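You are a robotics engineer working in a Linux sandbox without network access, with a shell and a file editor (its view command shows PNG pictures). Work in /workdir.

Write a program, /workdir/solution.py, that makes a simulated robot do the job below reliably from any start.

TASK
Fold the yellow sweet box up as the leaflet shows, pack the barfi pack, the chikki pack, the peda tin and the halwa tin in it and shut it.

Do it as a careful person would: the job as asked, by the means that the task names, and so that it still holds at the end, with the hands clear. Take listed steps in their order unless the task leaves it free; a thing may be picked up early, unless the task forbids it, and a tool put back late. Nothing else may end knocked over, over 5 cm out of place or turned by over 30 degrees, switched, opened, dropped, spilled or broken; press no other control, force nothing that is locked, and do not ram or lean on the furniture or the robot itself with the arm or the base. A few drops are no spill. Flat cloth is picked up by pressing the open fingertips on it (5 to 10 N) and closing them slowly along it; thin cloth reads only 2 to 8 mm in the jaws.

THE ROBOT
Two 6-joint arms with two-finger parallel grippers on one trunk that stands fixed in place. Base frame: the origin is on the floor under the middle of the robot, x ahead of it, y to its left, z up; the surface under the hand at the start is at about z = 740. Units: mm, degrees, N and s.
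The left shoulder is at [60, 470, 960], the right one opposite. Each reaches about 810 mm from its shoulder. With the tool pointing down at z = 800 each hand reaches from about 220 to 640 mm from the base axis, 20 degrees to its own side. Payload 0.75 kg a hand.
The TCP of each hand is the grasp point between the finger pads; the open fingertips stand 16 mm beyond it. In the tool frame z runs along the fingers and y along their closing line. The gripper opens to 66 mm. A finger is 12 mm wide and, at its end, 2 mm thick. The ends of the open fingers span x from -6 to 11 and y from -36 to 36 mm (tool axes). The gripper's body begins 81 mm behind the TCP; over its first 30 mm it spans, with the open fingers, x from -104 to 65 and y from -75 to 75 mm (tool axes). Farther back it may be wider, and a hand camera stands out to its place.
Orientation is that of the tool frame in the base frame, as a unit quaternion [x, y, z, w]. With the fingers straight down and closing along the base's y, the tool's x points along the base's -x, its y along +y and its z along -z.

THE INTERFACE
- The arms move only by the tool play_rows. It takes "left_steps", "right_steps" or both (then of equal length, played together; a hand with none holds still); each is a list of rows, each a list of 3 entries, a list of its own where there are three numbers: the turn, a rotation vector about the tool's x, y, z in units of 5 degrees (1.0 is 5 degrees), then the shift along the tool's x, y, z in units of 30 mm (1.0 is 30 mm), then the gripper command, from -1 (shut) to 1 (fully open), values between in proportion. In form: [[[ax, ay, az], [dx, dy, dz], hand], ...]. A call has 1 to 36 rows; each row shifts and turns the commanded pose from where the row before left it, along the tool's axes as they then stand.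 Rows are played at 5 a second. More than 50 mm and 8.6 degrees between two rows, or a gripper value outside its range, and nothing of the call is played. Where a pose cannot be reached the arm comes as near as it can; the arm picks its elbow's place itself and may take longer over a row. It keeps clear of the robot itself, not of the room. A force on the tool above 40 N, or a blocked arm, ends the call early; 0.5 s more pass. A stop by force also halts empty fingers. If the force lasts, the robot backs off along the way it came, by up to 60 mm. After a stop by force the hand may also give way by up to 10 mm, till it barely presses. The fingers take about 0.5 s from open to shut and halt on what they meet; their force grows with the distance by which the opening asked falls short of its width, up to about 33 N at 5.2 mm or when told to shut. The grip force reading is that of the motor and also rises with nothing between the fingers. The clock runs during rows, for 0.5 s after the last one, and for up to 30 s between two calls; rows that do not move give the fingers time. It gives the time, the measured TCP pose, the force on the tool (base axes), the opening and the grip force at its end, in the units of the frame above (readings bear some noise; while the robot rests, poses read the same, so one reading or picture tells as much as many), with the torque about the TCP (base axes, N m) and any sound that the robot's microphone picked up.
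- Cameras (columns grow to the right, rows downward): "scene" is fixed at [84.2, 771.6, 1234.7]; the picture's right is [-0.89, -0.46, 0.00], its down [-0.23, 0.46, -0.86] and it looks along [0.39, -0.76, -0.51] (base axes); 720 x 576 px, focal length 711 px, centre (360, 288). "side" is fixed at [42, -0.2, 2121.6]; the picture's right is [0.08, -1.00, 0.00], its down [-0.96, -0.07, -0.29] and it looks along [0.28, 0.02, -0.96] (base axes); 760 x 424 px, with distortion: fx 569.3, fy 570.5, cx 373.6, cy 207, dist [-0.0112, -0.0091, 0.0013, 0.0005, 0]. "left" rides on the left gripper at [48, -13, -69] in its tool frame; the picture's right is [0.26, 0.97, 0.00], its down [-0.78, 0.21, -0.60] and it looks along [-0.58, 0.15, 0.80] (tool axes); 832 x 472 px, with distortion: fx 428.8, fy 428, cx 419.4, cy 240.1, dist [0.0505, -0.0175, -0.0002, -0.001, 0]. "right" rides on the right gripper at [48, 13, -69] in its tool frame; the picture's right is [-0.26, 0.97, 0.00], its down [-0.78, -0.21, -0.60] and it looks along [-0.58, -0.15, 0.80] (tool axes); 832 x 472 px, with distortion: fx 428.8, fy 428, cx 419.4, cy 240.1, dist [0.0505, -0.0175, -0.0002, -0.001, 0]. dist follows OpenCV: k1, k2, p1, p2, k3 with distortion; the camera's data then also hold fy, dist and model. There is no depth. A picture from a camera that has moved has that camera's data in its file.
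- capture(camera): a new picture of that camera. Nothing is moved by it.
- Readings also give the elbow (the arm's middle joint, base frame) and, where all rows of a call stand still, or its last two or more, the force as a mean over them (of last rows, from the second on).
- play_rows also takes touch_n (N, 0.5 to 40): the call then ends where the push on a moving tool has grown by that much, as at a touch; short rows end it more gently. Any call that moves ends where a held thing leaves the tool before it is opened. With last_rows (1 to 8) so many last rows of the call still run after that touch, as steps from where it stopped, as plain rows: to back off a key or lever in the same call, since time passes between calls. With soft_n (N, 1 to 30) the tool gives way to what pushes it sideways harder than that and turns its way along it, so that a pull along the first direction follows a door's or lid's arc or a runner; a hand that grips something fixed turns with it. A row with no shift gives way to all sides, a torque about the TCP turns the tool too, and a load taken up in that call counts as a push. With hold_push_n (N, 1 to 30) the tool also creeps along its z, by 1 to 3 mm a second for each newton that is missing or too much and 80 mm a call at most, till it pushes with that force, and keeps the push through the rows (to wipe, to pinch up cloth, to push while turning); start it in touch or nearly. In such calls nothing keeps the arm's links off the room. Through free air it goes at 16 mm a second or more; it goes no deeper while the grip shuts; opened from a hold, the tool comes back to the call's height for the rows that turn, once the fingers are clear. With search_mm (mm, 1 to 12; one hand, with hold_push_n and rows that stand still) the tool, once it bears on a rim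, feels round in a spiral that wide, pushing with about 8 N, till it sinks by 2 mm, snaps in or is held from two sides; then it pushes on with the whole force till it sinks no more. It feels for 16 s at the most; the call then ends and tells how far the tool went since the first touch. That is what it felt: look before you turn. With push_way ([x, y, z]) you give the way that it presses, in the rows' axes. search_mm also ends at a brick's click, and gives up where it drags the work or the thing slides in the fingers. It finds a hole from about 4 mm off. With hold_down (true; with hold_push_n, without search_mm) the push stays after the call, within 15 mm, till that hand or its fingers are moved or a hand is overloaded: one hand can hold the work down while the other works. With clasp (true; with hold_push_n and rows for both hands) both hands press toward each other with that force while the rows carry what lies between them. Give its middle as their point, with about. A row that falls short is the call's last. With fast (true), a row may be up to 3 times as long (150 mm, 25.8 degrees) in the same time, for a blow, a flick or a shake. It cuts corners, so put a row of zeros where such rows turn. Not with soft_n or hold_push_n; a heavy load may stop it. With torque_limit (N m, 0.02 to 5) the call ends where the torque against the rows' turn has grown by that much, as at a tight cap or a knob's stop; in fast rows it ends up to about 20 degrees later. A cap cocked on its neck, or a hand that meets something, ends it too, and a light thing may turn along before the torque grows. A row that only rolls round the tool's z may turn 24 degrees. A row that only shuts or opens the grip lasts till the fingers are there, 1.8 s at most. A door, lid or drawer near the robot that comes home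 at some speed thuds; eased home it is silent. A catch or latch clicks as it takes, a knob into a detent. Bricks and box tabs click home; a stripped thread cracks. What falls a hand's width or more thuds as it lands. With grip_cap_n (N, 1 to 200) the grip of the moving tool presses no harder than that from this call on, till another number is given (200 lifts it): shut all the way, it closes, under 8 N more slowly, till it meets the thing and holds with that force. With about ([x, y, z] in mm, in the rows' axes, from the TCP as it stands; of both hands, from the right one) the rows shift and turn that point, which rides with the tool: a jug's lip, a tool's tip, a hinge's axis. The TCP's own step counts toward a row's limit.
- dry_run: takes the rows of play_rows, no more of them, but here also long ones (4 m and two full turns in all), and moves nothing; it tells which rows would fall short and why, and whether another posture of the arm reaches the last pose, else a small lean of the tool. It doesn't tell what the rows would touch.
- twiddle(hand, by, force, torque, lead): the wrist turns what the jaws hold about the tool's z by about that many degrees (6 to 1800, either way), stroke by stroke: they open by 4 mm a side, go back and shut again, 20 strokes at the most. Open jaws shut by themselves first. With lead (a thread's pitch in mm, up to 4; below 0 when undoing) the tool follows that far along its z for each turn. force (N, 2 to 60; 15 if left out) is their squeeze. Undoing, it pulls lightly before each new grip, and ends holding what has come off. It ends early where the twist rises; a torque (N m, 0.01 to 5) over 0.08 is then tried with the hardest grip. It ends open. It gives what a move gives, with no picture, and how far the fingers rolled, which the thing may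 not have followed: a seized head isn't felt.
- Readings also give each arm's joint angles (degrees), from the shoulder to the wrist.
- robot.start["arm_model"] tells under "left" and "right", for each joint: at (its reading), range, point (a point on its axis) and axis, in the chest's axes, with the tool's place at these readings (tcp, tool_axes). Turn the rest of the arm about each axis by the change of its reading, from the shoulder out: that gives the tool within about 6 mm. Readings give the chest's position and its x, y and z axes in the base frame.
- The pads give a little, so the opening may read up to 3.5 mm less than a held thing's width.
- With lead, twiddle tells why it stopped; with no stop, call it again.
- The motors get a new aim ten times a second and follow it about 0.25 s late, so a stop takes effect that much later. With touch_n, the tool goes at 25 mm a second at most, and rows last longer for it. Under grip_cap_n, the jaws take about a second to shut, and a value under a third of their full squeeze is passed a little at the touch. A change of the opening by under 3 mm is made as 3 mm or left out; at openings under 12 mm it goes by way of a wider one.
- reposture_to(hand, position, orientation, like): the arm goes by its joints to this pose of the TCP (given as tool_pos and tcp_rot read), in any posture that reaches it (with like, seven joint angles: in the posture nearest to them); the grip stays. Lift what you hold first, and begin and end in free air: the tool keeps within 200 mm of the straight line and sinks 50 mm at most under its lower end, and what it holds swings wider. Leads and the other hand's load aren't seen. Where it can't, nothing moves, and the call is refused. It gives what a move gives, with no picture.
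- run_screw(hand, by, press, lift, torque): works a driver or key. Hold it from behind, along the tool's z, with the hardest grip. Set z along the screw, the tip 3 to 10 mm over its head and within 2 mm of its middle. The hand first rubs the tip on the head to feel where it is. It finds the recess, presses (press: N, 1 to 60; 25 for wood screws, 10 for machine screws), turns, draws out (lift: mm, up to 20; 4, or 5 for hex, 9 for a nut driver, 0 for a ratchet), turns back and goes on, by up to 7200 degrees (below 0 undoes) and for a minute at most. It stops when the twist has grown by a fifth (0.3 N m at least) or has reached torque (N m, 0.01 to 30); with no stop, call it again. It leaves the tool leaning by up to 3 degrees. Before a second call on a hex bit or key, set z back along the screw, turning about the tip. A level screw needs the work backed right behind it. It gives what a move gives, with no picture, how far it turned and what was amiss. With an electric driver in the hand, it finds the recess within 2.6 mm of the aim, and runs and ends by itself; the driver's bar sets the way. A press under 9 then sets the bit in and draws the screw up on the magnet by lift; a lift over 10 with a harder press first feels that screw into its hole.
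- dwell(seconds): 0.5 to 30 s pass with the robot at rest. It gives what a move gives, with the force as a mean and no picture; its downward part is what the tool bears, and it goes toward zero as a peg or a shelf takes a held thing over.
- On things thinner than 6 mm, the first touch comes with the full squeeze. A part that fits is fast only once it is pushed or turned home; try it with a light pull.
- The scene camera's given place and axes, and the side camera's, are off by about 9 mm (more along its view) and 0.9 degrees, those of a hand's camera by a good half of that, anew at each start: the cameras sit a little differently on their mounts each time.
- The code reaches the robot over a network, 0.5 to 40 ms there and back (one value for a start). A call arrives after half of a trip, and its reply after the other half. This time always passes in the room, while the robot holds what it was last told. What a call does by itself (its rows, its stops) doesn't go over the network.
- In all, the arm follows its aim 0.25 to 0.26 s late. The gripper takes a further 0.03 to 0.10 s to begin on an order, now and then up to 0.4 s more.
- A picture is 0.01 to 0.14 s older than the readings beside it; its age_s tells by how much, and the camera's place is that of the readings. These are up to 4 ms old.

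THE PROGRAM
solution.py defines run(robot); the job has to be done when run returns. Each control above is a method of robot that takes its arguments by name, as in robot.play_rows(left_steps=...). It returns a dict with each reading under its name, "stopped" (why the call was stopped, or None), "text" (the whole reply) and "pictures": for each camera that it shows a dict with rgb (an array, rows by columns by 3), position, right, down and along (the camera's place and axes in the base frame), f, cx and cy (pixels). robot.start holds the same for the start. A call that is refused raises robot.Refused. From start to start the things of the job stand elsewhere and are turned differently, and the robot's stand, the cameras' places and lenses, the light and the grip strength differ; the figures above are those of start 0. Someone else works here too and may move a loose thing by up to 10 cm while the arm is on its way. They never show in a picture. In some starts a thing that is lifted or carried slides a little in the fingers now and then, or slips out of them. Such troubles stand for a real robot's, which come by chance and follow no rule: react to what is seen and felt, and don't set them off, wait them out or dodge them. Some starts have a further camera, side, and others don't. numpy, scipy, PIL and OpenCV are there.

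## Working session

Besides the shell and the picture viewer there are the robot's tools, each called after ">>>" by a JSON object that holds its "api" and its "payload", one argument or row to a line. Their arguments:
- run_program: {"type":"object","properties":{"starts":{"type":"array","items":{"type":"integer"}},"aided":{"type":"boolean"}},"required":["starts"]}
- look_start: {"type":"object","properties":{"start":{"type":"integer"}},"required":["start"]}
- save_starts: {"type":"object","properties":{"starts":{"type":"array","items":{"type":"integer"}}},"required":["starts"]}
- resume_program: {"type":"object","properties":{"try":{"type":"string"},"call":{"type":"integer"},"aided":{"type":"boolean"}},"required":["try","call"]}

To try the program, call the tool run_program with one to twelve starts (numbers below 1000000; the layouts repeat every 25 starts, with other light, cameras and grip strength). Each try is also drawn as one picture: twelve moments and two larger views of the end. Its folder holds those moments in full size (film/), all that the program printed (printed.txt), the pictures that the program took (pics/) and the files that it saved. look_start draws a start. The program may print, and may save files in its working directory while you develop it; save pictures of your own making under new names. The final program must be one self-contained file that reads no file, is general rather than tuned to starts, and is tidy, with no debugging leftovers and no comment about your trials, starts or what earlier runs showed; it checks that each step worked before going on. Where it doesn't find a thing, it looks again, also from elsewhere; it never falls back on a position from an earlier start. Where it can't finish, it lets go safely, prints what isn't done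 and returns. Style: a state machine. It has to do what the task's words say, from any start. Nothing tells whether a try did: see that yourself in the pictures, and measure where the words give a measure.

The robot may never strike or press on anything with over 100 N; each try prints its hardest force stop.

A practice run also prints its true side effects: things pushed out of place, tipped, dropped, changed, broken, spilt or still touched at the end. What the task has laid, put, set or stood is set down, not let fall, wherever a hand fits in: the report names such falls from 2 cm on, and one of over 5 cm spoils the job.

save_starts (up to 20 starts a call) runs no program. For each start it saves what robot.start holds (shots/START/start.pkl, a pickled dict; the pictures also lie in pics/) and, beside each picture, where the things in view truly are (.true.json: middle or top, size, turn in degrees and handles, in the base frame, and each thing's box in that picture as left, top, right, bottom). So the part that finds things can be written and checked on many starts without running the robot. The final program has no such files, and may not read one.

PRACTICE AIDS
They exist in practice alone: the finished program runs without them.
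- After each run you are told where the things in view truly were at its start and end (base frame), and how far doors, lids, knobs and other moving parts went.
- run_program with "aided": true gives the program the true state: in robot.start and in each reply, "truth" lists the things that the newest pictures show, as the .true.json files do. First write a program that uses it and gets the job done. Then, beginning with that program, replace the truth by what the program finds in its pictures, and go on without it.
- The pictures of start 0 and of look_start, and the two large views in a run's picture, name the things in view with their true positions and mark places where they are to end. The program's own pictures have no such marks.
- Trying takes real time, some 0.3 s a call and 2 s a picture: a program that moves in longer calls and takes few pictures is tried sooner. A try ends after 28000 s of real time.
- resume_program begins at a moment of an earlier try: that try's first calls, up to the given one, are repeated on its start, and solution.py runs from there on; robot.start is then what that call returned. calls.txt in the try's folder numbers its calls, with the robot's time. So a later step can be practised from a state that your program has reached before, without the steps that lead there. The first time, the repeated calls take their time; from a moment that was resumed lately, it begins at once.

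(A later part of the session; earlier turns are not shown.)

```bash
cd /workdir; cat src/a_geom.py src/b_arm.py src/c_rig.py
```

```text
import itertools
import re
from collections import Counter

import cv2
import numpy as np
from scipy.optimize import least_squares
from scipy.spatial.transform import Rotation

TABLE = 740.0
HANDS = ("left", "right")
SIGN = {"left": -1, "right": 1}
DOWN = np.diag([-1.0, 1.0, -1.0])
UP = np.array([0.0, 0.0, 1.0])
BENCH = 172.0           # the hands keep ahead of this x, clear of the robot's own stand
LEAFLET = 580.0         # and, over the box, short of the leaflet, which slopes back from beyond this x


class Trouble(Exception):
    """The job cannot go on."""


class Stopped(Exception):
    """The robot broke off a move."""


def other(hand):
    return HANDS[1 - HANDS.index(hand)]


# ---------------------------------------------------------------- geometry

def rot_y(a):
    c, s = cos(a), sin(a)
    return np.array([[c, 0, s], [0, 1, 0], [-s, 0, c]])


def rot_z(a):
    c, s = cos(a), sin(a)
    return np.array([[c, -s, 0], [s, c, 0], [0, 0, 1]])


def rot(vector):
    """Rotation matrix of a rotation vector in degrees."""
    return cv2.Rodrigues(np.radians(np.asarray(vector, float)))[0]


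def rot_vector(matrix):
    return np.degrees(Rotation.from_matrix(matrix).as_rotvec())


def cos(a):
    return np.cos(np.radians(a))


def sin(a):
    return np.sin(np.radians(a))


def heading(a):
    return np.array([cos(a), sin(a), 0.0])


def wrap(a):
    return (a + 180.0) % 360.0 - 180.0


def attitude(lean_x, lean_y, facing):
    """Fingers down, the body leaning towards +x and +y, the camera side at the bearing 'facing'."""
    return rot([-lean_y, lean_x, 0]) @ rot_z(facing - 180.0) @ DOWN


# ---------------------------------------------------------------- arms

UPPER, FORE, TO_TCP, TO_TIP = 305.94, 300.0, 199.7, 215.7
STIFFNESS = np.array([130.0, 250.0, 230.0, 35.0, 80.0, 15.0])       # N m per radian
# An arm's errors: joint offsets (6), camera shift (3) and turn (3), sag per N m (4), shoulder shift (3) and tilt (2).
ARM_DOUBT = np.repeat([3.0, 5.0, 0.5, 0.2, 2.0, 0.4], [6, 3, 3, 4, 3, 2])

# The hand as boxes (low and high corner) in tool axes, from the point between the fingertips.
HAND_BOXES = np.array([[(-30, -75, -122), (24, 75, -92)],           # rail
                       [(20, -28, -102), (66, 28, -74)],            # camera
                       [(-104, -28, -156), (-30, 28, -104)],        # housing
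                       [(-33, -33, -245), (33, 33, -122)]], float)  # motor and wrist
# A finger's sections: distance from its end, half width, inner and outer face.
FINGER = np.array([(0, 6, 0, 2), (20, 12, 2, 11), (40, 18, 3.5, 21), (55, 25, 5, 26), (70, 30, 6, 29), (92, 24, 8, 29)], float)


def finger_points(opening, side, sections=FINGER):
    return np.array([(x * half, side * (opening / 2 + y), -back) for back, half, inner, outer in sections
                     for x in (-1, 1) for y in (inner, outer)])


def hand_points(opening):
    """Points spread over the hand's outside, in tool axes."""
    points = [finger_points(opening, -1), finger_points(opening, 1)]
    for low, high in HAND_BOXES:
        grid = [np.linspace(a, b, int((b - a) / 30) + 2) for a, b in zip(low, high)]
        points.append(np.stack(np.meshgrid(*grid), -1).reshape(-1, 3))
    return np.vstack(points)


def distance_to_hand(points, tip, tool, opening):
    """Distance of each point from a hand at that pose; 0 or less inside it."""
    p = (points - tip) @ tool
    middle, half = HAND_BOXES.mean(1), (HAND_BOXES[:, 1] - HAND_BOXES[:, 0]) / 2
    gaps = np.abs(p[:, None] - middle) - half
    body = (np.linalg.norm(np.maximum(gaps, 0), axis=2) + np.minimum(gaps.max(2), 0)).min(1)
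    back, across = -p[:, 2], np.abs(p[:, 1]) - opening / 2
    width, inner, outer = (np.interp(back, FINGER[:, 0], FINGER[:, k]) for k in (1, 2, 3))
    gaps = np.c_[np.abs(p[:, 0]) - width, np.maximum(inner - across, across - outer), np.maximum(-back, back - 92)]
    return np.minimum(body, np.linalg.norm(np.maximum(gaps, 0), axis=1) + np.minimum(gaps.max(1), 0))


def shoulder(hand):
    return np.array([60.0, -470.0 * SIGN[hand], 960.0])


def forward(hand, q):
    """Wrist point, tool axes, elbow point and joint axes at the joint angles q."""
    s = SIGN[hand]
    waist = rot_z(s * q[0])
    elbow = shoulder(hand) + waist @ rot_y(q[1]) @ [60.0, 0, 300.0]
    fore = waist @ rot_y(q[1] + q[2])
    rolled = fore @ rot_z(s * q[3])
    tool = rolled @ rot_y(q[4]) @ rot_z(s * q[5])
    axes = np.array([[0, 0, s], waist[:, 1], waist[:, 1], s * fore[:, 2], rolled[:, 1], s * tool[:, 2]])
    return elbow + FORE * fore[:, 2], tool, elbow, axes


def inverse(hand, wrist, tool, near=None):
    """Joint angles for a wrist point and tool axes; a point too far off is pulled into reach."""
    s = SIGN[hand]
    d = wrist - shoulder(hand)
    length = np.linalg.norm(d)
    bearing, slope = np.degrees(np.arctan2(d[1], d[0])), np.degrees(np.arccos(d[2] / length))
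    length = np.clip(length, 60.0, UPPER + FORE - 4)
    upper = slope - np.degrees(np.arccos((UPPER ** 2 + length ** 2 - FORE ** 2) / (2 * UPPER * length)))
    fore = slope + np.degrees(np.arccos((FORE ** 2 + length ** 2 - UPPER ** 2) / (2 * FORE * length)))
    w = (rot_z(bearing) @ rot_y(fore)).T @ tool
    q = np.array([s * bearing, upper - 11.31, fore - upper + 11.31,
                  s * np.degrees(np.arctan2(w[1, 2], w[0, 2])),
                  np.degrees(np.arccos(np.clip(w[2, 2], -1, 1))),
                  s * np.degrees(np.arctan2(w[2, 1], -w[2, 0]))])
    if near is not None:
        other = np.r_[q[:3], wrap(q[3] + 180), -q[4], wrap(q[5] + 180)]
        if np.abs(other - near).sum() < np.abs(q - near).sum():
            return other
    return q


def joint_room(q):
    """How far the joints are from their ends, from the stretched arm and from the straight wrist."""
    return min(2 * (68 - q[1]), q[2] - 28, 168 - abs(q[3]), 1.5 * (q[4] - 10), 1.5 * (120 - q[4]), 1.5 * (170 - abs(q[5])))


def gravity_torque(hand, q):
    wrist, tool, elbow, axes = forward(hand, q)
    top = shoulder(hand)
    moments = [0.8 * (elbow - top) / 2 + 0.7 * ((elbow + wrist) / 2 - top) + wrist + 90 * tool[:, 2] - top,
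               0.7 * (wrist - elbow) / 2 + wrist + 90 * tool[:, 2] - elbow, 90 * tool[:, 2], 90 * tool[:, 2]]
    return np.array([0.0] + [9.81e-3 * (m[0] * a[1] - m[1] * a[0]) for m, a in zip(moments, axes[1:5])] + [0.0])


class Arm:
    """One arm: what it reads, where it truly is, and the rows that bring its fingertips to a pose."""

    def __init__(self, hand, reading):
        self.hand = hand
        self.errors = np.zeros(len(ARM_DOUBT))
        self.lead_up = np.array([0.12, -0.16, 0.18, 0.13, 0.07, 0.3])
        self.lead_down = np.array([-0.12, -1.58, -0.6, -0.17, -0.29, -0.3])
        self.going_up = np.zeros(6, bool)
        self.run = np.zeros(6)          # how far each joint has gone since it last turned back
        self.opening = reading[hand + "_width"]
        self.read(reading)
        self.adopt()
        self.commanded = (self.read_tcp, self.read_tool)

    def read(self, reading):
        listed = np.array(reading[self.hand + "_joint angles"], float)[[0, 1, 3, 4, 5, 6]]
        self.read_tool = Rotation.from_quat(reading[self.hand + "_tcp_rot"]).as_matrix()
        self.read_tcp = np.array(reading[self.hand + "_tool_pos"], float)
        self.q = listed
        self.width = reading[self.hand + "_width"]
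        self.squeeze = reading[self.hand + "_gripper_force"]
        self.force = np.array(reading[self.hand + "_wrist_force"], float)

    def adopt(self):
        """After a stop the robot holds the arm where it is: take the command that would do that for the present one."""
        self.commanded = self.command(self.q, (self.lead_up + self.lead_down) / 2)
        self.aim, self.push = self.q.copy(), np.zeros(3)
        self.lost = True                # the command is only known roughly, until the arm is sent to a pose outright

    def command(self, q, lead):
        """The TCP pose to ask for so that the joints, led by that much and sagging under the arm's weight, come to q."""
        sag = (0, 0.15, 0.1, 0.8, 0.24, 0) * (gravity_torque(self.hand, q) - (0, 6.5, 3.3, 0, 0, 0))
        wrist, tool, _, _ = forward(self.hand, q + lead - sag)
        return wrist + TO_TCP * tool[:, 2], tool

    def deviation(self, q, errors):
        return errors[:6] + np.r_[0, errors[12:16], 0] * gravity_torque(self.hand, q)

    def wrist(self, q, errors):
        """True wrist point and tool axes at these joint readings."""
        wrist, tool, _, _ = forward(self.hand, q + self.deviation(q, errors))
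        top, tilt = shoulder(self.hand), rot([*errors[19:21], 0])
        return top + errors[16:19] + tilt @ (wrist - top), tilt @ tool

    def tip(self, q):
        """True place of the point between the fingertips, and the true tool axes."""
        wrist, tool = self.wrist(q, self.errors)
        return wrist + TO_TIP * tool[:, 2], tool

    def joints_for(self, tip, tool, near=None):
        top, tilt = shoulder(self.hand), rot([*self.errors[19:21], 0])
        wrist = top + tilt.T @ (tip - TO_TIP * tool[:, 2] - top - self.errors[16:19])
        true = inverse(self.hand, wrist, tilt.T @ tool, near)
        return true - self.deviation(true - self.errors[:6], self.errors)

    def strain(self, q, force):
        """How far the soft joints must be commanded past q for the fingertips to push with that force."""
        wrist, tool, elbow, axes = forward(self.hand, q)
        levers = wrist + TO_TIP * tool[:, 2] - np.array([shoulder(self.hand)] * 2 + [elbow] + [wrist] * 3)
        return np.degrees(np.cross(axes, levers) @ force / 1000 / STIFFNESS)

    def row(self, q, opening, push):
        """The row that takes the joints on to q, leading each by what its friction holds it back."""
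        strain = self.strain(q, push)
        change = np.where(np.abs(q - self.aim) > 0.03, q - self.aim, strain - self.strain(q, self.push))
        going_up = np.where(np.abs(change) > 0.03, change > 0, self.going_up)
        self.run = np.where(going_up == self.going_up, self.run, 0) + np.abs(q - self.aim)
        self.going_up = going_up
        (old_tcp, old_tool), (tcp, tool) = self.commanded, self.command(q, np.where(going_up, self.lead_up, self.lead_down) + strain)
        shift, turn = old_tool.T @ (tcp - old_tcp), rot_vector(old_tool.T @ tool)
        part = 1 / max(1.0, np.linalg.norm(shift) / 49, np.linalg.norm(turn) / 8.5)
        self.commanded = (old_tcp + old_tool @ shift * part, old_tool @ rot(turn * part))
        self.aim, self.opening, self.push = q, opening, push
        return [(turn * part / 5).tolist(), (shift * part / 30).tolist(), float(np.clip(opening / 33.0 - 1, -1, 1))]

    def learn(self, gain):
        """After a move through free air, correct the leads by what the joints have missed."""
        miss = np.clip(self.aim - self.q, -1.0, 1.0) * np.where(self.run > 1.5, gain, 0.0)
        self.lead_up = self.lead_up + miss * np.where(self.going_up, 1.0, 0.6)
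        self.lead_down = self.lead_down + miss * np.where(self.going_up, 0.6, 1.0)


class Spot:
    """Where a hand is to be: the point between its fingertips, its axes, its opening and its push (N)."""

    def __init__(self, tip, tool, opening, push=(0.0, 0.0, 0.0)):
        self.tip, self.tool, self.opening = np.asarray(tip, float), tool, float(opening)
        self.push = np.asarray(push, float)

    def but(self, shift=(0, 0, 0), opening=None, push=None):
        return Spot(self.tip + shift, self.tool, self.opening if opening is None else opening,
                    self.push if push is None else push)

    def towards(self, end, part):
        turn = rot_vector(self.tool.T @ end.tool)
        return Spot(self.tip + (end.tip - self.tip) * part, self.tool @ rot(turn * part),
                    self.opening + (end.opening - self.opening) * part, self.push + (end.push - self.push) * part)

    def rows_to(self, end, step):
        turn = np.linalg.norm(rot_vector(self.tool.T @ end.tool))
        return int(max(np.linalg.norm(end.tip - self.tip) / step, turn / 5, np.linalg.norm(end.push - self.push) / 8,
                       abs(end.opening - self.opening) / 25)) + 1

    def points(self):
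        return self.tip + hand_points(self.opening) @ self.tool.T

    def distance(self, points):
        return distance_to_hand(points, self.tip, self.tool, self.opening).min()


class Rig:
    """Both arms: moves them through spots and keeps their readings."""

    def __init__(self, robot):
        self.robot = robot
        self.reply, self.clicks = robot.start, 0
        self.arms = {hand: Arm(hand, robot.start) for hand in HANDS}

    def aimed(self, hand):
        arm = self.arms[hand]
        return Spot(*arm.tip(arm.aim), arm.opening, arm.push)

    def actual(self, hand):
        arm = self.arms[hand]
        return Spot(*arm.tip(arm.q), arm.width)

    def line_steps(self, paths, step):
        """Joint angles, opening and push, row by row, for hands that pass through their spots in time together."""
        spots = {hand: [self.aimed(hand)] + list(path) for hand, path in paths.items()}
        steps = {hand: [] for hand in paths}
        for k in range(max(len(path) for path in paths.values())):
            legs = {hand: (path[min(k, len(path) - 1)], path[min(k + 1, len(path) - 1)]) for hand, path in spots.items()}
            count = max(start.rows_to(end, step) for start, end in legs.values())
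            for hand, (start, end) in legs.items():
                arm = self.arms[hand]
                for i in range(1, count + 1):
                    spot = start.towards(end, i / count)
                    q = arm.joints_for(spot.tip, spot.tool, steps[hand][-1][0] if steps[hand] else arm.aim)
                    steps[hand].append((q, spot.opening, spot.push))
        return steps

    def joint_steps(self, hand, spot):
        """The same for a hand whose joints all turn evenly, except that it keeps its height and keeps off the stand."""
        arm, start = self.arms[hand], self.aimed(hand)
        change = arm.joints_for(spot.tip, spot.tool) - arm.aim
        count = int(max(np.linalg.norm(spot.tip - start.tip) / 30, np.abs(change[3:]).sum() / 7, np.abs(change[:3]).sum() / 4)) + 1
        steps = []
        for part in np.arange(1, count + 1) / count:
            q = arm.aim + change * part
            passed = Spot(*arm.tip(q), spot.opening)
            short = np.maximum((BENCH + 5 - passed.points()[:, 0].min(), 0, min(start.tip[2], spot.tip[2]) - passed.tip[2]), 0)
            steps.append((arm.joints_for(passed.tip + short, passed.tool, q) if short.max() > 1 else q, spot.opening, spot.push))
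        return steps

    def play(self, steps, free=False, loaded=False, **options):
        """Plays the steps. Card that slips from between the fingers stops the robot too: unless loaded, it goes on from there."""
        count, done = max(len(path) for path in steps.values()) + 1, 0
        while done < count:
            rows = {hand + "_steps": [self.arms[hand].row(*path[min(i, len(path) - 1)])
                                      for i in range(done, min(count, done + 36))] for hand, path in steps.items()}
            self.note(self.robot.play_rows(**rows, **options))
            why = self.reply["stopped"] or ("out of reach" in self.reply["text"] and "a pose was out of reach")
            if not why:
                done += 36
                continue
            holding = {hand: [(arm.aim, arm.opening, arm.push)] for hand, arm in self.arms.items() if hand not in steps and arm.push.any()}
            for arm in self.arms.values():
                arm.adopt()
            slip = re.search(r"row (\d+).*held thing left", why)
            if loaded or not slip:
                raise Stopped(why)
            if holding:
                self.play(holding)
            done += int(slip[1])
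        for hand in steps:
            if free and not self.arms[hand].lost:
                self.arms[hand].learn(0.3)

    def move(self, paths, step=20.0, **options):
        self.play(self.line_steps(paths, step), **options)

    def go(self, hand, *spots, **options):
        self.move({hand: spots}, **options)

    def rise(self, hands, height):
        """Stop pushing, then go straight up until the fingertips are that high above the table."""
        spots = {hand: self.aimed(hand).but(push=(0, 0, 0)) for hand in hands}
        paths = {hand: [spot, spot.but(UP * (TABLE + height - spot.tip[2]))] for hand, spot in spots.items()
                 if spot.tip[2] < TABLE + height - 5}
        if paths:
            self.move(paths)

    def travel(self, spots):
        """Through free air, joint by joint."""
        self.play({hand: self.joint_steps(hand, spot) for hand, spot in spots.items()}, free=True)
        for hand in spots:
            arm = self.arms[hand]
            if arm.lost:
                tcp, tool = arm.commanded
                self.note(self.robot.reposture_to(hand=hand, position=tcp.tolist(),
                                                  orientation=Rotation.from_matrix(tool).as_quat().tolist()))
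                arm.lost = False

    def room(self, hand, spots, others=(), enough=-np.inf):
        """The least that the spots leave to the joints' ends, the table, the stand and the other things."""
        arm, least, q = self.arms[hand], np.inf, np.zeros(6)
        for spot in spots:
            points, q = spot.points(), q + wrap(arm.joints_for(spot.tip, spot.tool) - q)
            least = min(least, joint_room(q), points[48:, 2].min() - TABLE - 8,
                        points[:, 0].min() - BENCH, *(spot.distance(body) - 5 for body in others))
            if least <= enough:
                break
        return least

    def choose(self, hand, spots_for, choices, others=None, least=-np.inf, ample=12.0):
        """The earliest of the choices whose spots leave ample room, else the one that leaves most, if that is enough."""
        others = [self.aimed(other(hand)).points()] if others is None else others
        best = (least, None)
        for choice in choices:
            room = self.room(hand, spots_for(choice), others, best[0])
            if room > best[0]:
                best = (room, choice)
            if room > ample:
                break
        return best[1]

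    def wait(self, seconds):
        self.note(self.robot.dwell(seconds=seconds))

    def note(self, reply):
        self.reply = reply
        self.clicks += reply["text"].count("click")
        for arm in self.arms.values():
            arm.read(reply)


class Frame:
    """The box's frame on the table: x across it away from the robot, y towards the lid, z up."""

    def __init__(self, x, y, yaw, lid_side):
        self.origin = np.array([x, y, TABLE])
        self.yaw, self.lid_side = yaw, lid_side
        self.axes = rot_z(yaw) @ np.diag([1.0, lid_side, 1.0])

    def place(self, points):
        return self.origin + np.asarray(points, float) @ self.axes.T

    def local(self, points):
        return (points - self.origin) @ self.axes

    def towards(self, end, part):
        x, y, _ = self.origin + (end.origin - self.origin) * part
        return Frame(x, y, self.yaw + (end.yaw - self.yaw) * part, self.lid_side)

    def tool(self, lean_x, lean_y, facing):
        return rot_z(self.yaw) @ attitude(lean_x, lean_y * self.lid_side, facing * self.lid_side)

    def spot(self, point, pose, opening=0.0, push=(0, 0, 0)):
        return Spot(self.place(point), self.tool(*pose), opening, self.axes @ push)
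```

```bash
cd /workdir; cat src/d_box.py src/e_vision.py src/f_eyes.py
```

```text
# ---------------------------------------------------------------- the box

def mirrored(outline):
    return [(-x, y) for x, y in outline]


def whole(half):
    return half + mirrored(half)[::-1]


def list_panels():
    """Each panel's parent, a point of its crease, the way out from the crease, and its outline on the flat blank."""
    panels = {
        "base": (None, (0, 0), (1, 0), whole([(81.6, -71.6), (81.6, 71.6)])),
        "front": ("base", (0, -71.6), (0, -1), whole([(83.1, -71.6), (83.1, -122.6)])),
        "top": ("front", (0, -122.6), (0, -1), whole([(78.2, -122.6), (78.2, -129.4)])),
        "inner": ("top", (0, -129.4), (0, -1),
                  whole([(78, -129.4), (75, -176.7), (61, -176.7), (59.5, -179.8), (28.5, -179.8), (27, -176.7)])),
        "back": ("base", (0, 71.6), (0, 1), whole([(80.6, 71.6), (80.6, 122.6)])),
        "lid": ("back", (0, 122.6), (0, 1), whole([(77.1, 122.6), (77.1, 255.6)])),
        "flap": ("lid", (0, 255.6), (0, 1), whole([(72, 255.6), (60, 297.8)]))}
    for name, s in (("far", 1), ("near", -1)):
        for part, parent, (x, y), (dx, dy), outline in (
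                ("side", "base", (81.6, 0), (1, 0), [(81.6, -68.2), (132.6, -68.2), (132.6, 68.2), (81.6, 68.2)]),
                ("front ear", name + " side", (107, -68.2), (0, -1),
                 [(84.3, -68.2), (84.3, -126.8), (120, -126.8), (130, -107), (130, -68.2)]),
                ("back ear", name + " side", (107, 68.2), (0, 1),
                 [(84.3, 68.2), (84.3, 125.3), (120, 125.3), (130, 106), (130, 68.2)]),
                ("wing", "lid", (77.1, 204), (1, 0),
                 [(77.1, 127.8), (88, 131.5), (99, 141), (110, 157), (119.4, 176), (119.4, 232), (77.1, 248.3)])):
            panels[name + " " + part] = (parent, (s * x, y), (s * dx, dy), outline if s > 0 else mirrored(outline))
    return panels


PANELS = list_panels()
CREASES = [name for name in PANELS if name != "base"]
EARS = [name for name in PANELS if name.endswith("ear")]
CARD = 3.0
SLOT = [(26.7, -65.8), (63.2, -65.8), (63.2, -61.3), (26.7, -61.3)]


def folded(angles):
    """For each panel, the turn and the shift that take it from the flat blank to its place in the box's frame."""
    places = {}
    for name, (parent, point, out, _) in PANELS.items():
        turn, shift = places[parent] if parent else (np.eye(3), np.zeros(3))
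        pivot = np.array([*point, CARD / 2])
        own = rot(np.array([out[1], -out[0], 0.0]) * angles.get(name, 0.0))
        places[name] = (turn @ own, shift + turn @ (pivot - own @ pivot))
    return places


def rim(outline, step):
    """Points along an outline on the flat blank."""
    corners = np.array(outline, float)
    points = [np.linspace(a, b, int(np.linalg.norm(b - a) / step) + 1, endpoint=False)
              for a, b in zip(corners, np.roll(corners, -1, 0))]
    return np.c_[np.vstack(points), np.full(sum(map(len, points)), CARD / 2)]


def spread(name):
    """Points all over a panel, on the flat blank."""
    points = rim(PANELS[name][3], 12.0)
    return np.vstack([points.mean(0) + (points - points.mean(0))[::step] / step for step in (1, 2, 4)])


SPREADS = {name: spread(name) for name in PANELS}


def surface(frame, angles):
    """Points all over the box, in the base frame."""
    return frame.place(np.vstack([SPREADS[name] @ turn.T + shift for name, (turn, shift) in folded(angles).items()]))


# ---------------------------------------------------------------- pictures

class View:
    """A picture freed of lens distortion, where it was taken from, and which of its parts are hidden."""

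    def __init__(self, picture, position, axes, doubt):
        self.position, self.axes = position, axes
        self.doubt = np.repeat(doubt, 3)        # of its place (mm) and its axes (degrees)
        self.focal = np.array([picture["f"], picture.get("fy", picture["f"])])
        self.centre = np.array([picture["cx"], picture["cy"]])
        lens = np.array([[self.focal[0], 0, self.centre[0]], [0, self.focal[1], self.centre[1]], [0, 0, 1]])
        distortion = np.array(picture.get("dist", np.zeros(5)), float)
        self.rgb = cv2.GaussianBlur(cv2.undistort(picture["rgb"], lens, distortion).astype(np.float32), (0, 0), 0.8)
        red, green, blue = cv2.split(self.rgb)
        self.chroma = np.minimum(red, 1.25 * green) - blue
        self.yellow = (self.chroma > 0.42 * self.rgb.max(2) + 3).astype(np.uint8)
        inside = cv2.undistort(np.full(red.shape, 255, np.uint8), lens, distortion)
        self.hidden = cv2.dilate((inside < 250).astype(np.uint8), np.ones((5, 5)))

    def pose(self, error):
        return self.position + error[:3], rot(error[3:]) @ self.axes

    def project(self, points, error=np.zeros(6)):
        position, axes = self.pose(error)
        seen = (points - position) @ axes
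        return seen[:, :2] / np.maximum(seen[:, 2:], 5.0) * self.focal + self.centre

    def ground(self, pixels, height):
        """Where the rays through these pixels meet the level at that height above the table."""
        rays = np.c_[(pixels - self.centre) / self.focal, np.ones(len(pixels))] @ self.axes.T
        return self.position + rays * ((TABLE + height - self.position[2]) / np.minimum(rays[:, 2], -0.02))[:, None]

    def hide(self, points, margin):
        ahead = points[(points - self.position) @ self.axes[:, 2] > 5]
        if len(ahead) > 2:
            hull = cv2.convexHull(self.project(ahead).astype(np.int32))
            cv2.fillConvexPoly(self.hidden, hull, 1)
            cv2.polylines(self.hidden, [hull], True, 1, 2 * margin)


def sample(image, pixels, outside):
    x, y = (np.atleast_2d(pixels[..., k]).astype(np.float32) for k in (0, 1))
    return cv2.remap(image, x, y, cv2.INTER_LINEAR, borderValue=outside).reshape(pixels.shape[:-1])


class Rims:
    """Points along the outlines of the base, of its two slots and of the other panels."""

    def __init__(self, step):
        outlines = [panel[3] for panel in PANELS.values()]
        rims = [rim(outline, step) for outline in outlines[:1] + [SLOT, mirrored(SLOT)] + outlines[1:]]
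        counts = [len(points) for points in rims]
        self.points = np.vstack(rims)
        self.panel = np.repeat([0, 0] + list(range(len(PANELS))), counts)
        self.loops = np.split(np.arange(len(self.points)), np.cumsum(counts)[:-1])
        self.next = np.concatenate([np.roll(loop, -1) for loop in self.loops])

    def placed(self, frame, angles):
        """The points, and the normals of their panels, in the base frame."""
        turns, shifts = (np.array(part)[self.panel] for part in zip(*folded(angles).values()))
        return frame.place(np.einsum("nij,nj->ni", turns, self.points) + shifts), turns[:, :, 2] @ frame.axes.T

    def draw(self, pixels, shape):
        mask = np.zeros(shape, np.uint8)
        for k, loop in enumerate(self.loops):
            cv2.fillPoly(mask, [np.round(pixels[loop] * 8).astype(np.int32)], int(k not in (1, 2)), shift=3)
        return mask


COARSE, FINE = Rims(40.0), Rims(4.0)
# The angles to search for each kind of crease: folded further, a panel lies within the outline of the others.
RANGES = {"front": (-3, 93), "top": (-3, 95), "inner": (-3, 135), "back": (-3, 93), "lid": (-3, 95), "flap": (-3, 105),
          "side": (-3, 98), "ear": (-50, 95), "wing": (-3, 103)}


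class Fit:
    """Fits the box's place and angles, and the cameras' errors, to the yellow outlines in some views."""

    def __init__(self, views, frame, angles, frame_doubt, angle_doubts):
        self.views, self.lid_side = views, frame.lid_side
        self.prior = np.r_[frame.origin[:2], frame.yaw, [angles.get(name, 0.0) for name in CREASES], np.zeros(6 * len(views))]
        self.doubt = np.concatenate([frame_doubt, [angle_doubts.get(name, 0.01) for name in CREASES]]
                                    + [view.doubt for view in views])
        self.values = self.prior.copy()
        self.first_view = 3 + len(CREASES)
        self.ranges = np.vstack([[(-np.inf, np.inf)] * 3, [RANGES[name.split()[-1]] for name in CREASES], [(-np.inf, np.inf)] * 6 * len(views)])
        self.small = [((view.yellow[2::4, 2::4] > 0), view.hidden[2::4, 2::4] == 0) for view in views]
        self.information, self.agreement = None, 0.0

    def box(self, values=None):
        values = self.values if values is None else values
        return Frame(*values[:3], self.lid_side), dict(zip(CREASES, values[3:]))

    def pixels(self, rims, values):
        """In each view, the outlines of those faces that the panels turn to it."""
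        points, normals = rims.placed(*self.box(values))
        for view, error in zip(self.views, values[self.first_view:].reshape(-1, 6)):
            facing = np.sign(((view.position - points) * normals).sum(1, keepdims=True))
            yield view.project(points + CARD / 2 * facing * normals, error)

    def cost(self, values):
        cost = 3 * np.sum(((values - self.prior) / self.doubt) ** 2)
        for pixels, (yellow, free) in zip(self.pixels(COARSE, values), self.small):
            drawn = COARSE.draw((pixels - 2) / 4, yellow.shape) > 0
            cost += np.count_nonzero(drawn & free & ~yellow) - np.count_nonzero(drawn & yellow)
        return cost

    def search(self):
        """Bring the areas to overlap, one doubtful value after the other, in ever smaller steps."""
        loose = np.flatnonzero(self.doubt > 3.5)
        best = self.cost(self.values)
        for scale, counts in ((0.5, range(-5, 6)), (0.5, (-1, 1)), (0.25, (-2, -1, 1, 2)), (0.25, (-1, 1)), (0.1, (-2, -1, 1, 2)),
                              (0.1, (-1, 1)), (0.04, (-2, -1, 1, 2))):
            for k in loose:
                start = self.values.copy()
                for count in counts:
                    trial = start.copy()
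                    trial[k] += count * scale * self.doubt[k]
                    cost = self.cost(trial) if self.ranges[k, 0] < trial[k] < self.ranges[k, 1] else np.inf
                    if cost < best:
                        best, self.values = cost, trial
        return best

    def edges(self, view, pixels, reach):
        """For the points on the drawn outline: their numbers, their normals, their distances to the outline seen (nan: none),
        and whether the picture bears them out."""
        tangent = pixels[FINE.next] - pixels
        length = np.linalg.norm(tangent, axis=1)
        normal = tangent[:, ::-1] * (1, -1) / np.maximum(length, 1e-6)[:, None]
        middle = pixels + tangent / 2
        drawn = FINE.draw(pixels, view.hidden.shape).astype(np.float32)
        before, after = (sample(drawn, middle + side * 2.5 * normal, 0.5) for side in (-1, 1))
        normal *= np.sign(before - after)[:, None]
        chosen = np.flatnonzero((np.abs(before - after) > 0.8) & (length > 0.7) & (length < 40)
                                & (sample(view.hidden, middle, 1) == 0))
        if not len(chosen):
            return chosen, normal[chosen], np.zeros(0), np.zeros(0, bool)
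        steps = np.arange(-reach - 2, reach + 2.5)
        along = middle[chosen, None] + steps[:, None] * normal[chosen, None]
        chroma, yellow, hidden = sample(view.chroma, along, 0), sample(view.yellow, along, 0), sample(view.hidden, along, 1)
        drop = chroma[:, :-2] - chroma[:, 2:]
        early, peak, late = drop[:, :-2], drop[:, 1:-1], drop[:, 2:]
        found = ((peak >= early) & (peak > late) & (chroma[:, 4:] < 0.55 * chroma[:, :-4] - 3)
                 & (yellow[:, :-4] > 0) & (hidden[:, 4:] == 0))
        offsets = np.where(found, steps[2:-2] + (late - early) / np.maximum(4 * peak - 2 * early - 2 * late, 1e-6), np.inf)
        nearest = offsets[np.arange(len(chosen)), np.abs(offsets).argmin(1)]
        borne_out = (np.abs(nearest) < 3) | (yellow[:, reach - 3] > yellow[:, reach + 6])
        return chosen, normal[chosen], np.where(np.isfinite(nearest), nearest, np.nan), borne_out

    def refine(self, reaches=(24, 16, 12, 8, 6, 4, 4)):
        """Draw the outlines onto the edges that are seen."""
        free = np.flatnonzero(self.doubt > 0.02)
        for reach in reaches:
            now = list(self.pixels(FINE, self.values))
            moved = [list(self.pixels(FINE, self.values + 0.01 * (np.arange(len(self.values)) == k))) for k in free]
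            slopes, offsets, agreeing = [], [], 0
            for index, view in enumerate(self.views):
                chosen, normal, offset, borne_out = self.edges(view, now[index], reach)
                agreeing += np.count_nonzero(borne_out)
                change = np.array([pixels[index] - now[index] for pixels in moved]) / 0.01
                slopes.append(((change[:, chosen] + change[:, FINE.next[chosen]]) / 2 * normal).sum(2).T)
                offsets.append(offset)
            slope, offset = np.vstack(slopes), np.concatenate(offsets)
            self.agreement = agreeing / max(len(offset), 40)
            slope, offset = slope[np.isfinite(offset)], offset[np.isfinite(offset)]
            step, firmness = np.zeros(len(free)), self.doubt[free] ** -2.0
            for _ in range(4):
                weights = 0.2 / (1 + ((offset - slope @ step) / (reach / 4)) ** 2) * min(1.0, 6 / reach)
                self.information = slope.T @ (slope * weights[:, None])
                step = np.linalg.solve(self.information + np.diag(firmness),
                                       slope.T @ (weights * offset) + firmness * (self.prior - self.values)[free])
            self.values[free] += step
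        return self


def find_leaflet(view):
    """Points all over the sloping leaflet, placed by the two large pictures at its foot; none if these are not seen."""
    _, _, stats, centres = cv2.connectedComponentsWithStats(view.yellow)
    marks = [(area, mark) for area, mark in zip(stats[:, 4], view.ground(centres, 43)) if 100 < area < 5000 and LEAFLET < mark[0] < 900]
    pairs = [(min(area, second_area), left, right) for (area, left), (second_area, right) in itertools.permutations(marks, 2)
             if 160 < left[1] - right[1] < 270 and abs(left[0] - right[0]) < 80]
    if not pairs:
        return np.zeros((0, 3))
    _, left, right = max(pairs, key=lambda pair: pair[0])
    across = left - right
    upwards = cos(60) * np.cross(across, UP) + sin(60) * np.linalg.norm(across) * UP
    return np.array([right + a * across + u * upwards for a in np.linspace(-0.62, 1.57, 20) for u in np.linspace(-0.23, 1.23, 13)])


class Sweet:
    """A pack or a tin: its look, its size, and where it was last seen."""

    def __init__(self, name, hues, saturation, size):
        self.name, self.hues, self.saturation = name, hues, saturation
        length, width, height = self.length, self.width, self.height = size
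        self.round = length == width
        self.radius = width / 2 if self.round else np.hypot(length, width) / 2
        self.place, self.yaw, self.held_by, self.packed = None, 0.0, None, False
        if self.round:
            ring = np.array([(cos(a), sin(a), 0) for a in range(0, 360, 10)])
            self.corners = np.vstack([ring * (width / 2 - 1), ring * (width / 2 - 2) + height * UP])
        else:
            self.corners = np.array([(x * length / 2, y * width / 2, z * height) for x in (-1, 1) for y in (-1, 1) for z in (0, 1)])

    def points(self, x, y, yaw, floor=0.0):
        return self.corners @ rot_z(yaw).T + (x, y, TABLE + floor)

    def surface(self):
        if self.place is None:
            return np.zeros((0, 3))
        corners = self.points(*self.place, self.yaw)
        return corners[::3] if self.round else ((corners[:, None] + corners) / 2).reshape(-1, 3)

    def colour(self, view, on_card):
        """The pixels of its colour; on the card, without the dark or thin patches that shade and blur give that hue."""
        hue, saturation, value = cv2.split(cv2.cvtColor(view.rgb, cv2.COLOR_RGB2HSV))
        low, high = self.hues
        mask = ((hue - low) % 360 < high - low) & (saturation > self.saturation) & (saturation * value > 8)
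        strong = mask & (saturation > self.saturation + 0.11)
        if on_card:
            bright = mask & (value > 0.55 * cv2.dilate(cv2.erode(value * strong, np.ones((3, 3))), np.ones((81, 81))))
            mask = cv2.morphologyEx(bright.astype(np.uint8), cv2.MORPH_OPEN, np.ones((3, 3))) > 0
        return mask & (cv2.dilate(cv2.erode(strong.astype(np.uint8), np.ones((2, 2))), np.ones((9, 9))) > 0)

    def finds(self, view, floor=0.0):
        """For each patch of its colour: how badly its outline fits there (mm), and the x, y and yaw that fit best."""
        mask, found = self.colour(view, floor > 0), []
        ways = np.array([(cos(a), sin(a)) for a in range(0, 360, 10)])
        count, labels = cv2.connectedComponents(cv2.dilate(mask.astype(np.uint8), np.ones((9, 9))))
        for label in range(1, count):
            pixels = np.argwhere(mask & (labels == label))[:, ::-1]
            middle = view.ground((pixels.min(0) + pixels.max(0))[None] / 2, floor + self.height / 2)[0]
            scale = (middle - view.position) @ view.axes[:, 2] / view.focal[0]
            if not (180 < middle[0] < 850 and abs(middle[1]) < 620 and 150 < len(pixels) * scale ** 2 < 6000):
                continue
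            reach = (pixels @ ways.T).max(0) + 0.3
            open_ways = sample(view.hidden, pixels[(pixels @ ways.T).argmax(0)] + 3 * ways, 1) == 0

            def misses(pose):
                miss = ((view.project(self.points(*pose, floor)) @ ways.T).max(0) - reach) * scale
                return np.where(open_ways, miss, np.minimum(miss, 0) + 0.05 * miss)

            best = min((least_squares(misses, (*middle[:2], yaw), loss="soft_l1", max_nfev=15)
                        for yaw in ((0,) if self.round else range(0, 180, 30))), key=lambda solution: solution.cost)
            fill = len(pixels) / cv2.contourArea(cv2.convexHull(view.project(self.points(*best.x, floor)).astype(np.float32)))
            if fill > 0.15:
                found.append((np.sqrt(np.mean(best.fun ** 2)) + 6 * np.mean(~open_ways), best.x))
        return sorted(found, key=lambda find: find[0])


def list_sweets():
    return [Sweet("barfi pack", (80, 160), 0.19, (62, 44, 22)), Sweet("chikki pack", (-15, 11), 0.34, (62, 40, 20)),
            Sweet("peda tin", (205, 245), 0.29, (50, 50, 22)), Sweet("halwa tin", (11, 29), 0.44, (50, 50, 22))]


class Eyes:
    """Takes pictures, and keeps what is known of the cameras' true places."""

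    def __init__(self, rig):
        self.rig = rig
        self.mounts = {}
        for hand, arm in rig.arms.items():
            picture = rig.robot.start["pictures"][hand]
            self.mounts[hand] = (arm.read_tool.T @ (np.array(picture["position"]) - arm.read_tcp) + TO_TCP * UP,
                                 arm.read_tool.T @ camera_axes(picture))
        picture = rig.robot.start["pictures"]["scene"]
        self.scene = (np.array(picture["position"], float), camera_axes(picture))
        self.finger_margin = 45

    def camera(self, hand, q, errors=None):
        """Place and axes of a hand's camera at these joint readings."""
        arm = self.rig.arms[hand]
        errors = arm.errors if errors is None else errors
        wrist, tool = arm.wrist(q, errors)
        shift, axes = self.mounts[hand]
        return wrist + tool @ (shift + errors[6:9]), tool @ rot(errors[9:12]) @ axes

    def spot(self, hand, target, bearing, slope, distance, roll=0.0):
        """The spot from which the hand's camera, at that bearing and slope from the target, sees it beyond the fingers."""
        shift, axes = self.mounts[hand]
        eye = target + distance * (sin(slope) * heading(bearing) + cos(slope) * UP)
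        along, right = -sin(slope - 9) * heading(bearing) - cos(slope - 9) * UP, heading(bearing + 90)
        tool = rot(along * roll) @ np.array([right, np.cross(along, right), along]).T @ axes.T
        return Spot(eye - tool @ (shift - TO_TIP * UP), tool, 66)

    def survey(self, hand, frame, count):
        """Spots all over the flat blank with joint angles as unlike as may be, in the order of the wrist's roll."""
        spots = [self.spot(hand, frame.place((0, y, 0)), *sight) for y in (-60, 50, 160)
                 for sight in itertools.product(range(0, 360, 30), (16, 38, 60), (230, 320), (-18, 0, 18))]
        spots = [spot for spot in spots if spot.tip[2] > TABLE + 75 and SIGN[hand] * spot.tip[1] < 150
                 and (spot.points() @ (1, 0, -0.55)).max() < LEAFLET - 0.55 * TABLE - 30
                 and spot.points()[:, 0].min() > BENCH + 25 and self.rig.room(hand, [spot]) > 15]
        joints = np.array([self.rig.arms[hand].joints_for(spot.tip, spot.tool) for spot in spots])
        scaled, chosen = joints / joints.std(0), [int(joints[:, 5].argmin())]
        while len(chosen) < count:
            chosen.append(int(np.linalg.norm(scaled[:, None] - scaled[chosen], axis=2).min(1).argmax()))
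        return [spots[k] for k in sorted(chosen, key=lambda k: joints[k, 5])]

    def take(self, name, doubt=(1.0, 0.15)):
        return self.view(name, self.rig.robot.capture(camera=name)["pictures"][name], doubt)

    def view(self, name, picture, doubt):
        view = View(picture, *(self.camera(name, self.rig.arms[name].q) if name in HANDS else self.scene), doubt)
        ball = 42.0 * np.vstack([np.eye(3), -np.eye(3)])
        for hand, arm in self.rig.arms.items():
            spot = self.rig.actual(hand)
            for side in (-1, 1):
                for k in range(len(FINGER) - 1):
                    view.hide(spot.tip + finger_points(spot.opening, side, FINGER[k:k + 2]) @ spot.tool.T,
                              self.finger_margin if hand == name else 5)
            if hand != name:
                wrist, _, elbow, _ = forward(hand, arm.q + arm.errors[:6])
                for body in (spot.points()[48:], np.vstack([wrist + ball, elbow + ball]), np.vstack([elbow + ball, shoulder(hand) + ball])):
                    view.hide(body, 5)
        return view

    def calibrate(self, sightings, frame, scene_view):
        """Finds the arms' and cameras' errors, and returns the blank's true place, from where the cameras stood over it."""
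        def misses(values):
            true = Frame(*values[-3:], frame.lid_side)
            back = frame.axes @ true.axes.T
            errors, result = dict(zip(HANDS, values[:-3].reshape(2, -1))), []
            for hand, q, (seen_position, seen_axes), weights in sightings:
                position, axes = self.camera(hand, q, errors[hand])
                miss = weights @ np.r_[frame.place(true.local(position)) - seen_position, rot_vector(back @ axes @ seen_axes.T)]
                result.append(miss / (1 + miss @ miss / 25) ** 0.4 if robust else miss)
            return np.r_[np.concatenate(result), values[:-3] / np.tile(ARM_DOUBT, 2)]

        values = np.r_[np.zeros(2 * len(ARM_DOUBT)), frame.origin[:2], frame.yaw]
        for robust in (False, True):
            solution = least_squares(misses, values, max_nfev=8, xtol=1e-4)
            values = solution.x
        for arm, errors in zip(self.rig.arms.values(), values[:-3].reshape(2, -1)):
            arm.errors = errors
        self.misses = solution.fun[:6 * len(sightings)].reshape(-1, 6)
        frame = Frame(*values[-3:], frame.lid_side)
        scene_view.doubt = np.repeat([9.0, 0.9], 3)
        seen = sighting(scene_view, frame)
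        self.scene, self.finger_margin = seen[0] if seen else self.scene, 12
        return frame


def camera_axes(picture):
    u, _, v = np.linalg.svd(np.array([picture["right"], picture["down"], picture["along"]], float).T)
    return u @ v


def sighting(view, frame):
    """The camera's pose as the flat blank shows it, and the weights of its errors; None if the blank doesn't fit."""
    fit = Fit([view], frame, {}, (0.01, 0.01, 0.01), {})
    fit.search()
    fit.refine((40, 30, 24, 16, 12, 8, 6, 4, 4))
    if fit.agreement < 0.7:
        return None
    spread = np.linalg.inv(fit.information + np.diag(view.doubt ** -2.0)) + np.diag(np.repeat([0.5, 0.1], 3) ** 2)
    return view.pose(fit.values[-6:]), np.linalg.inv(np.linalg.cholesky(spread))
```

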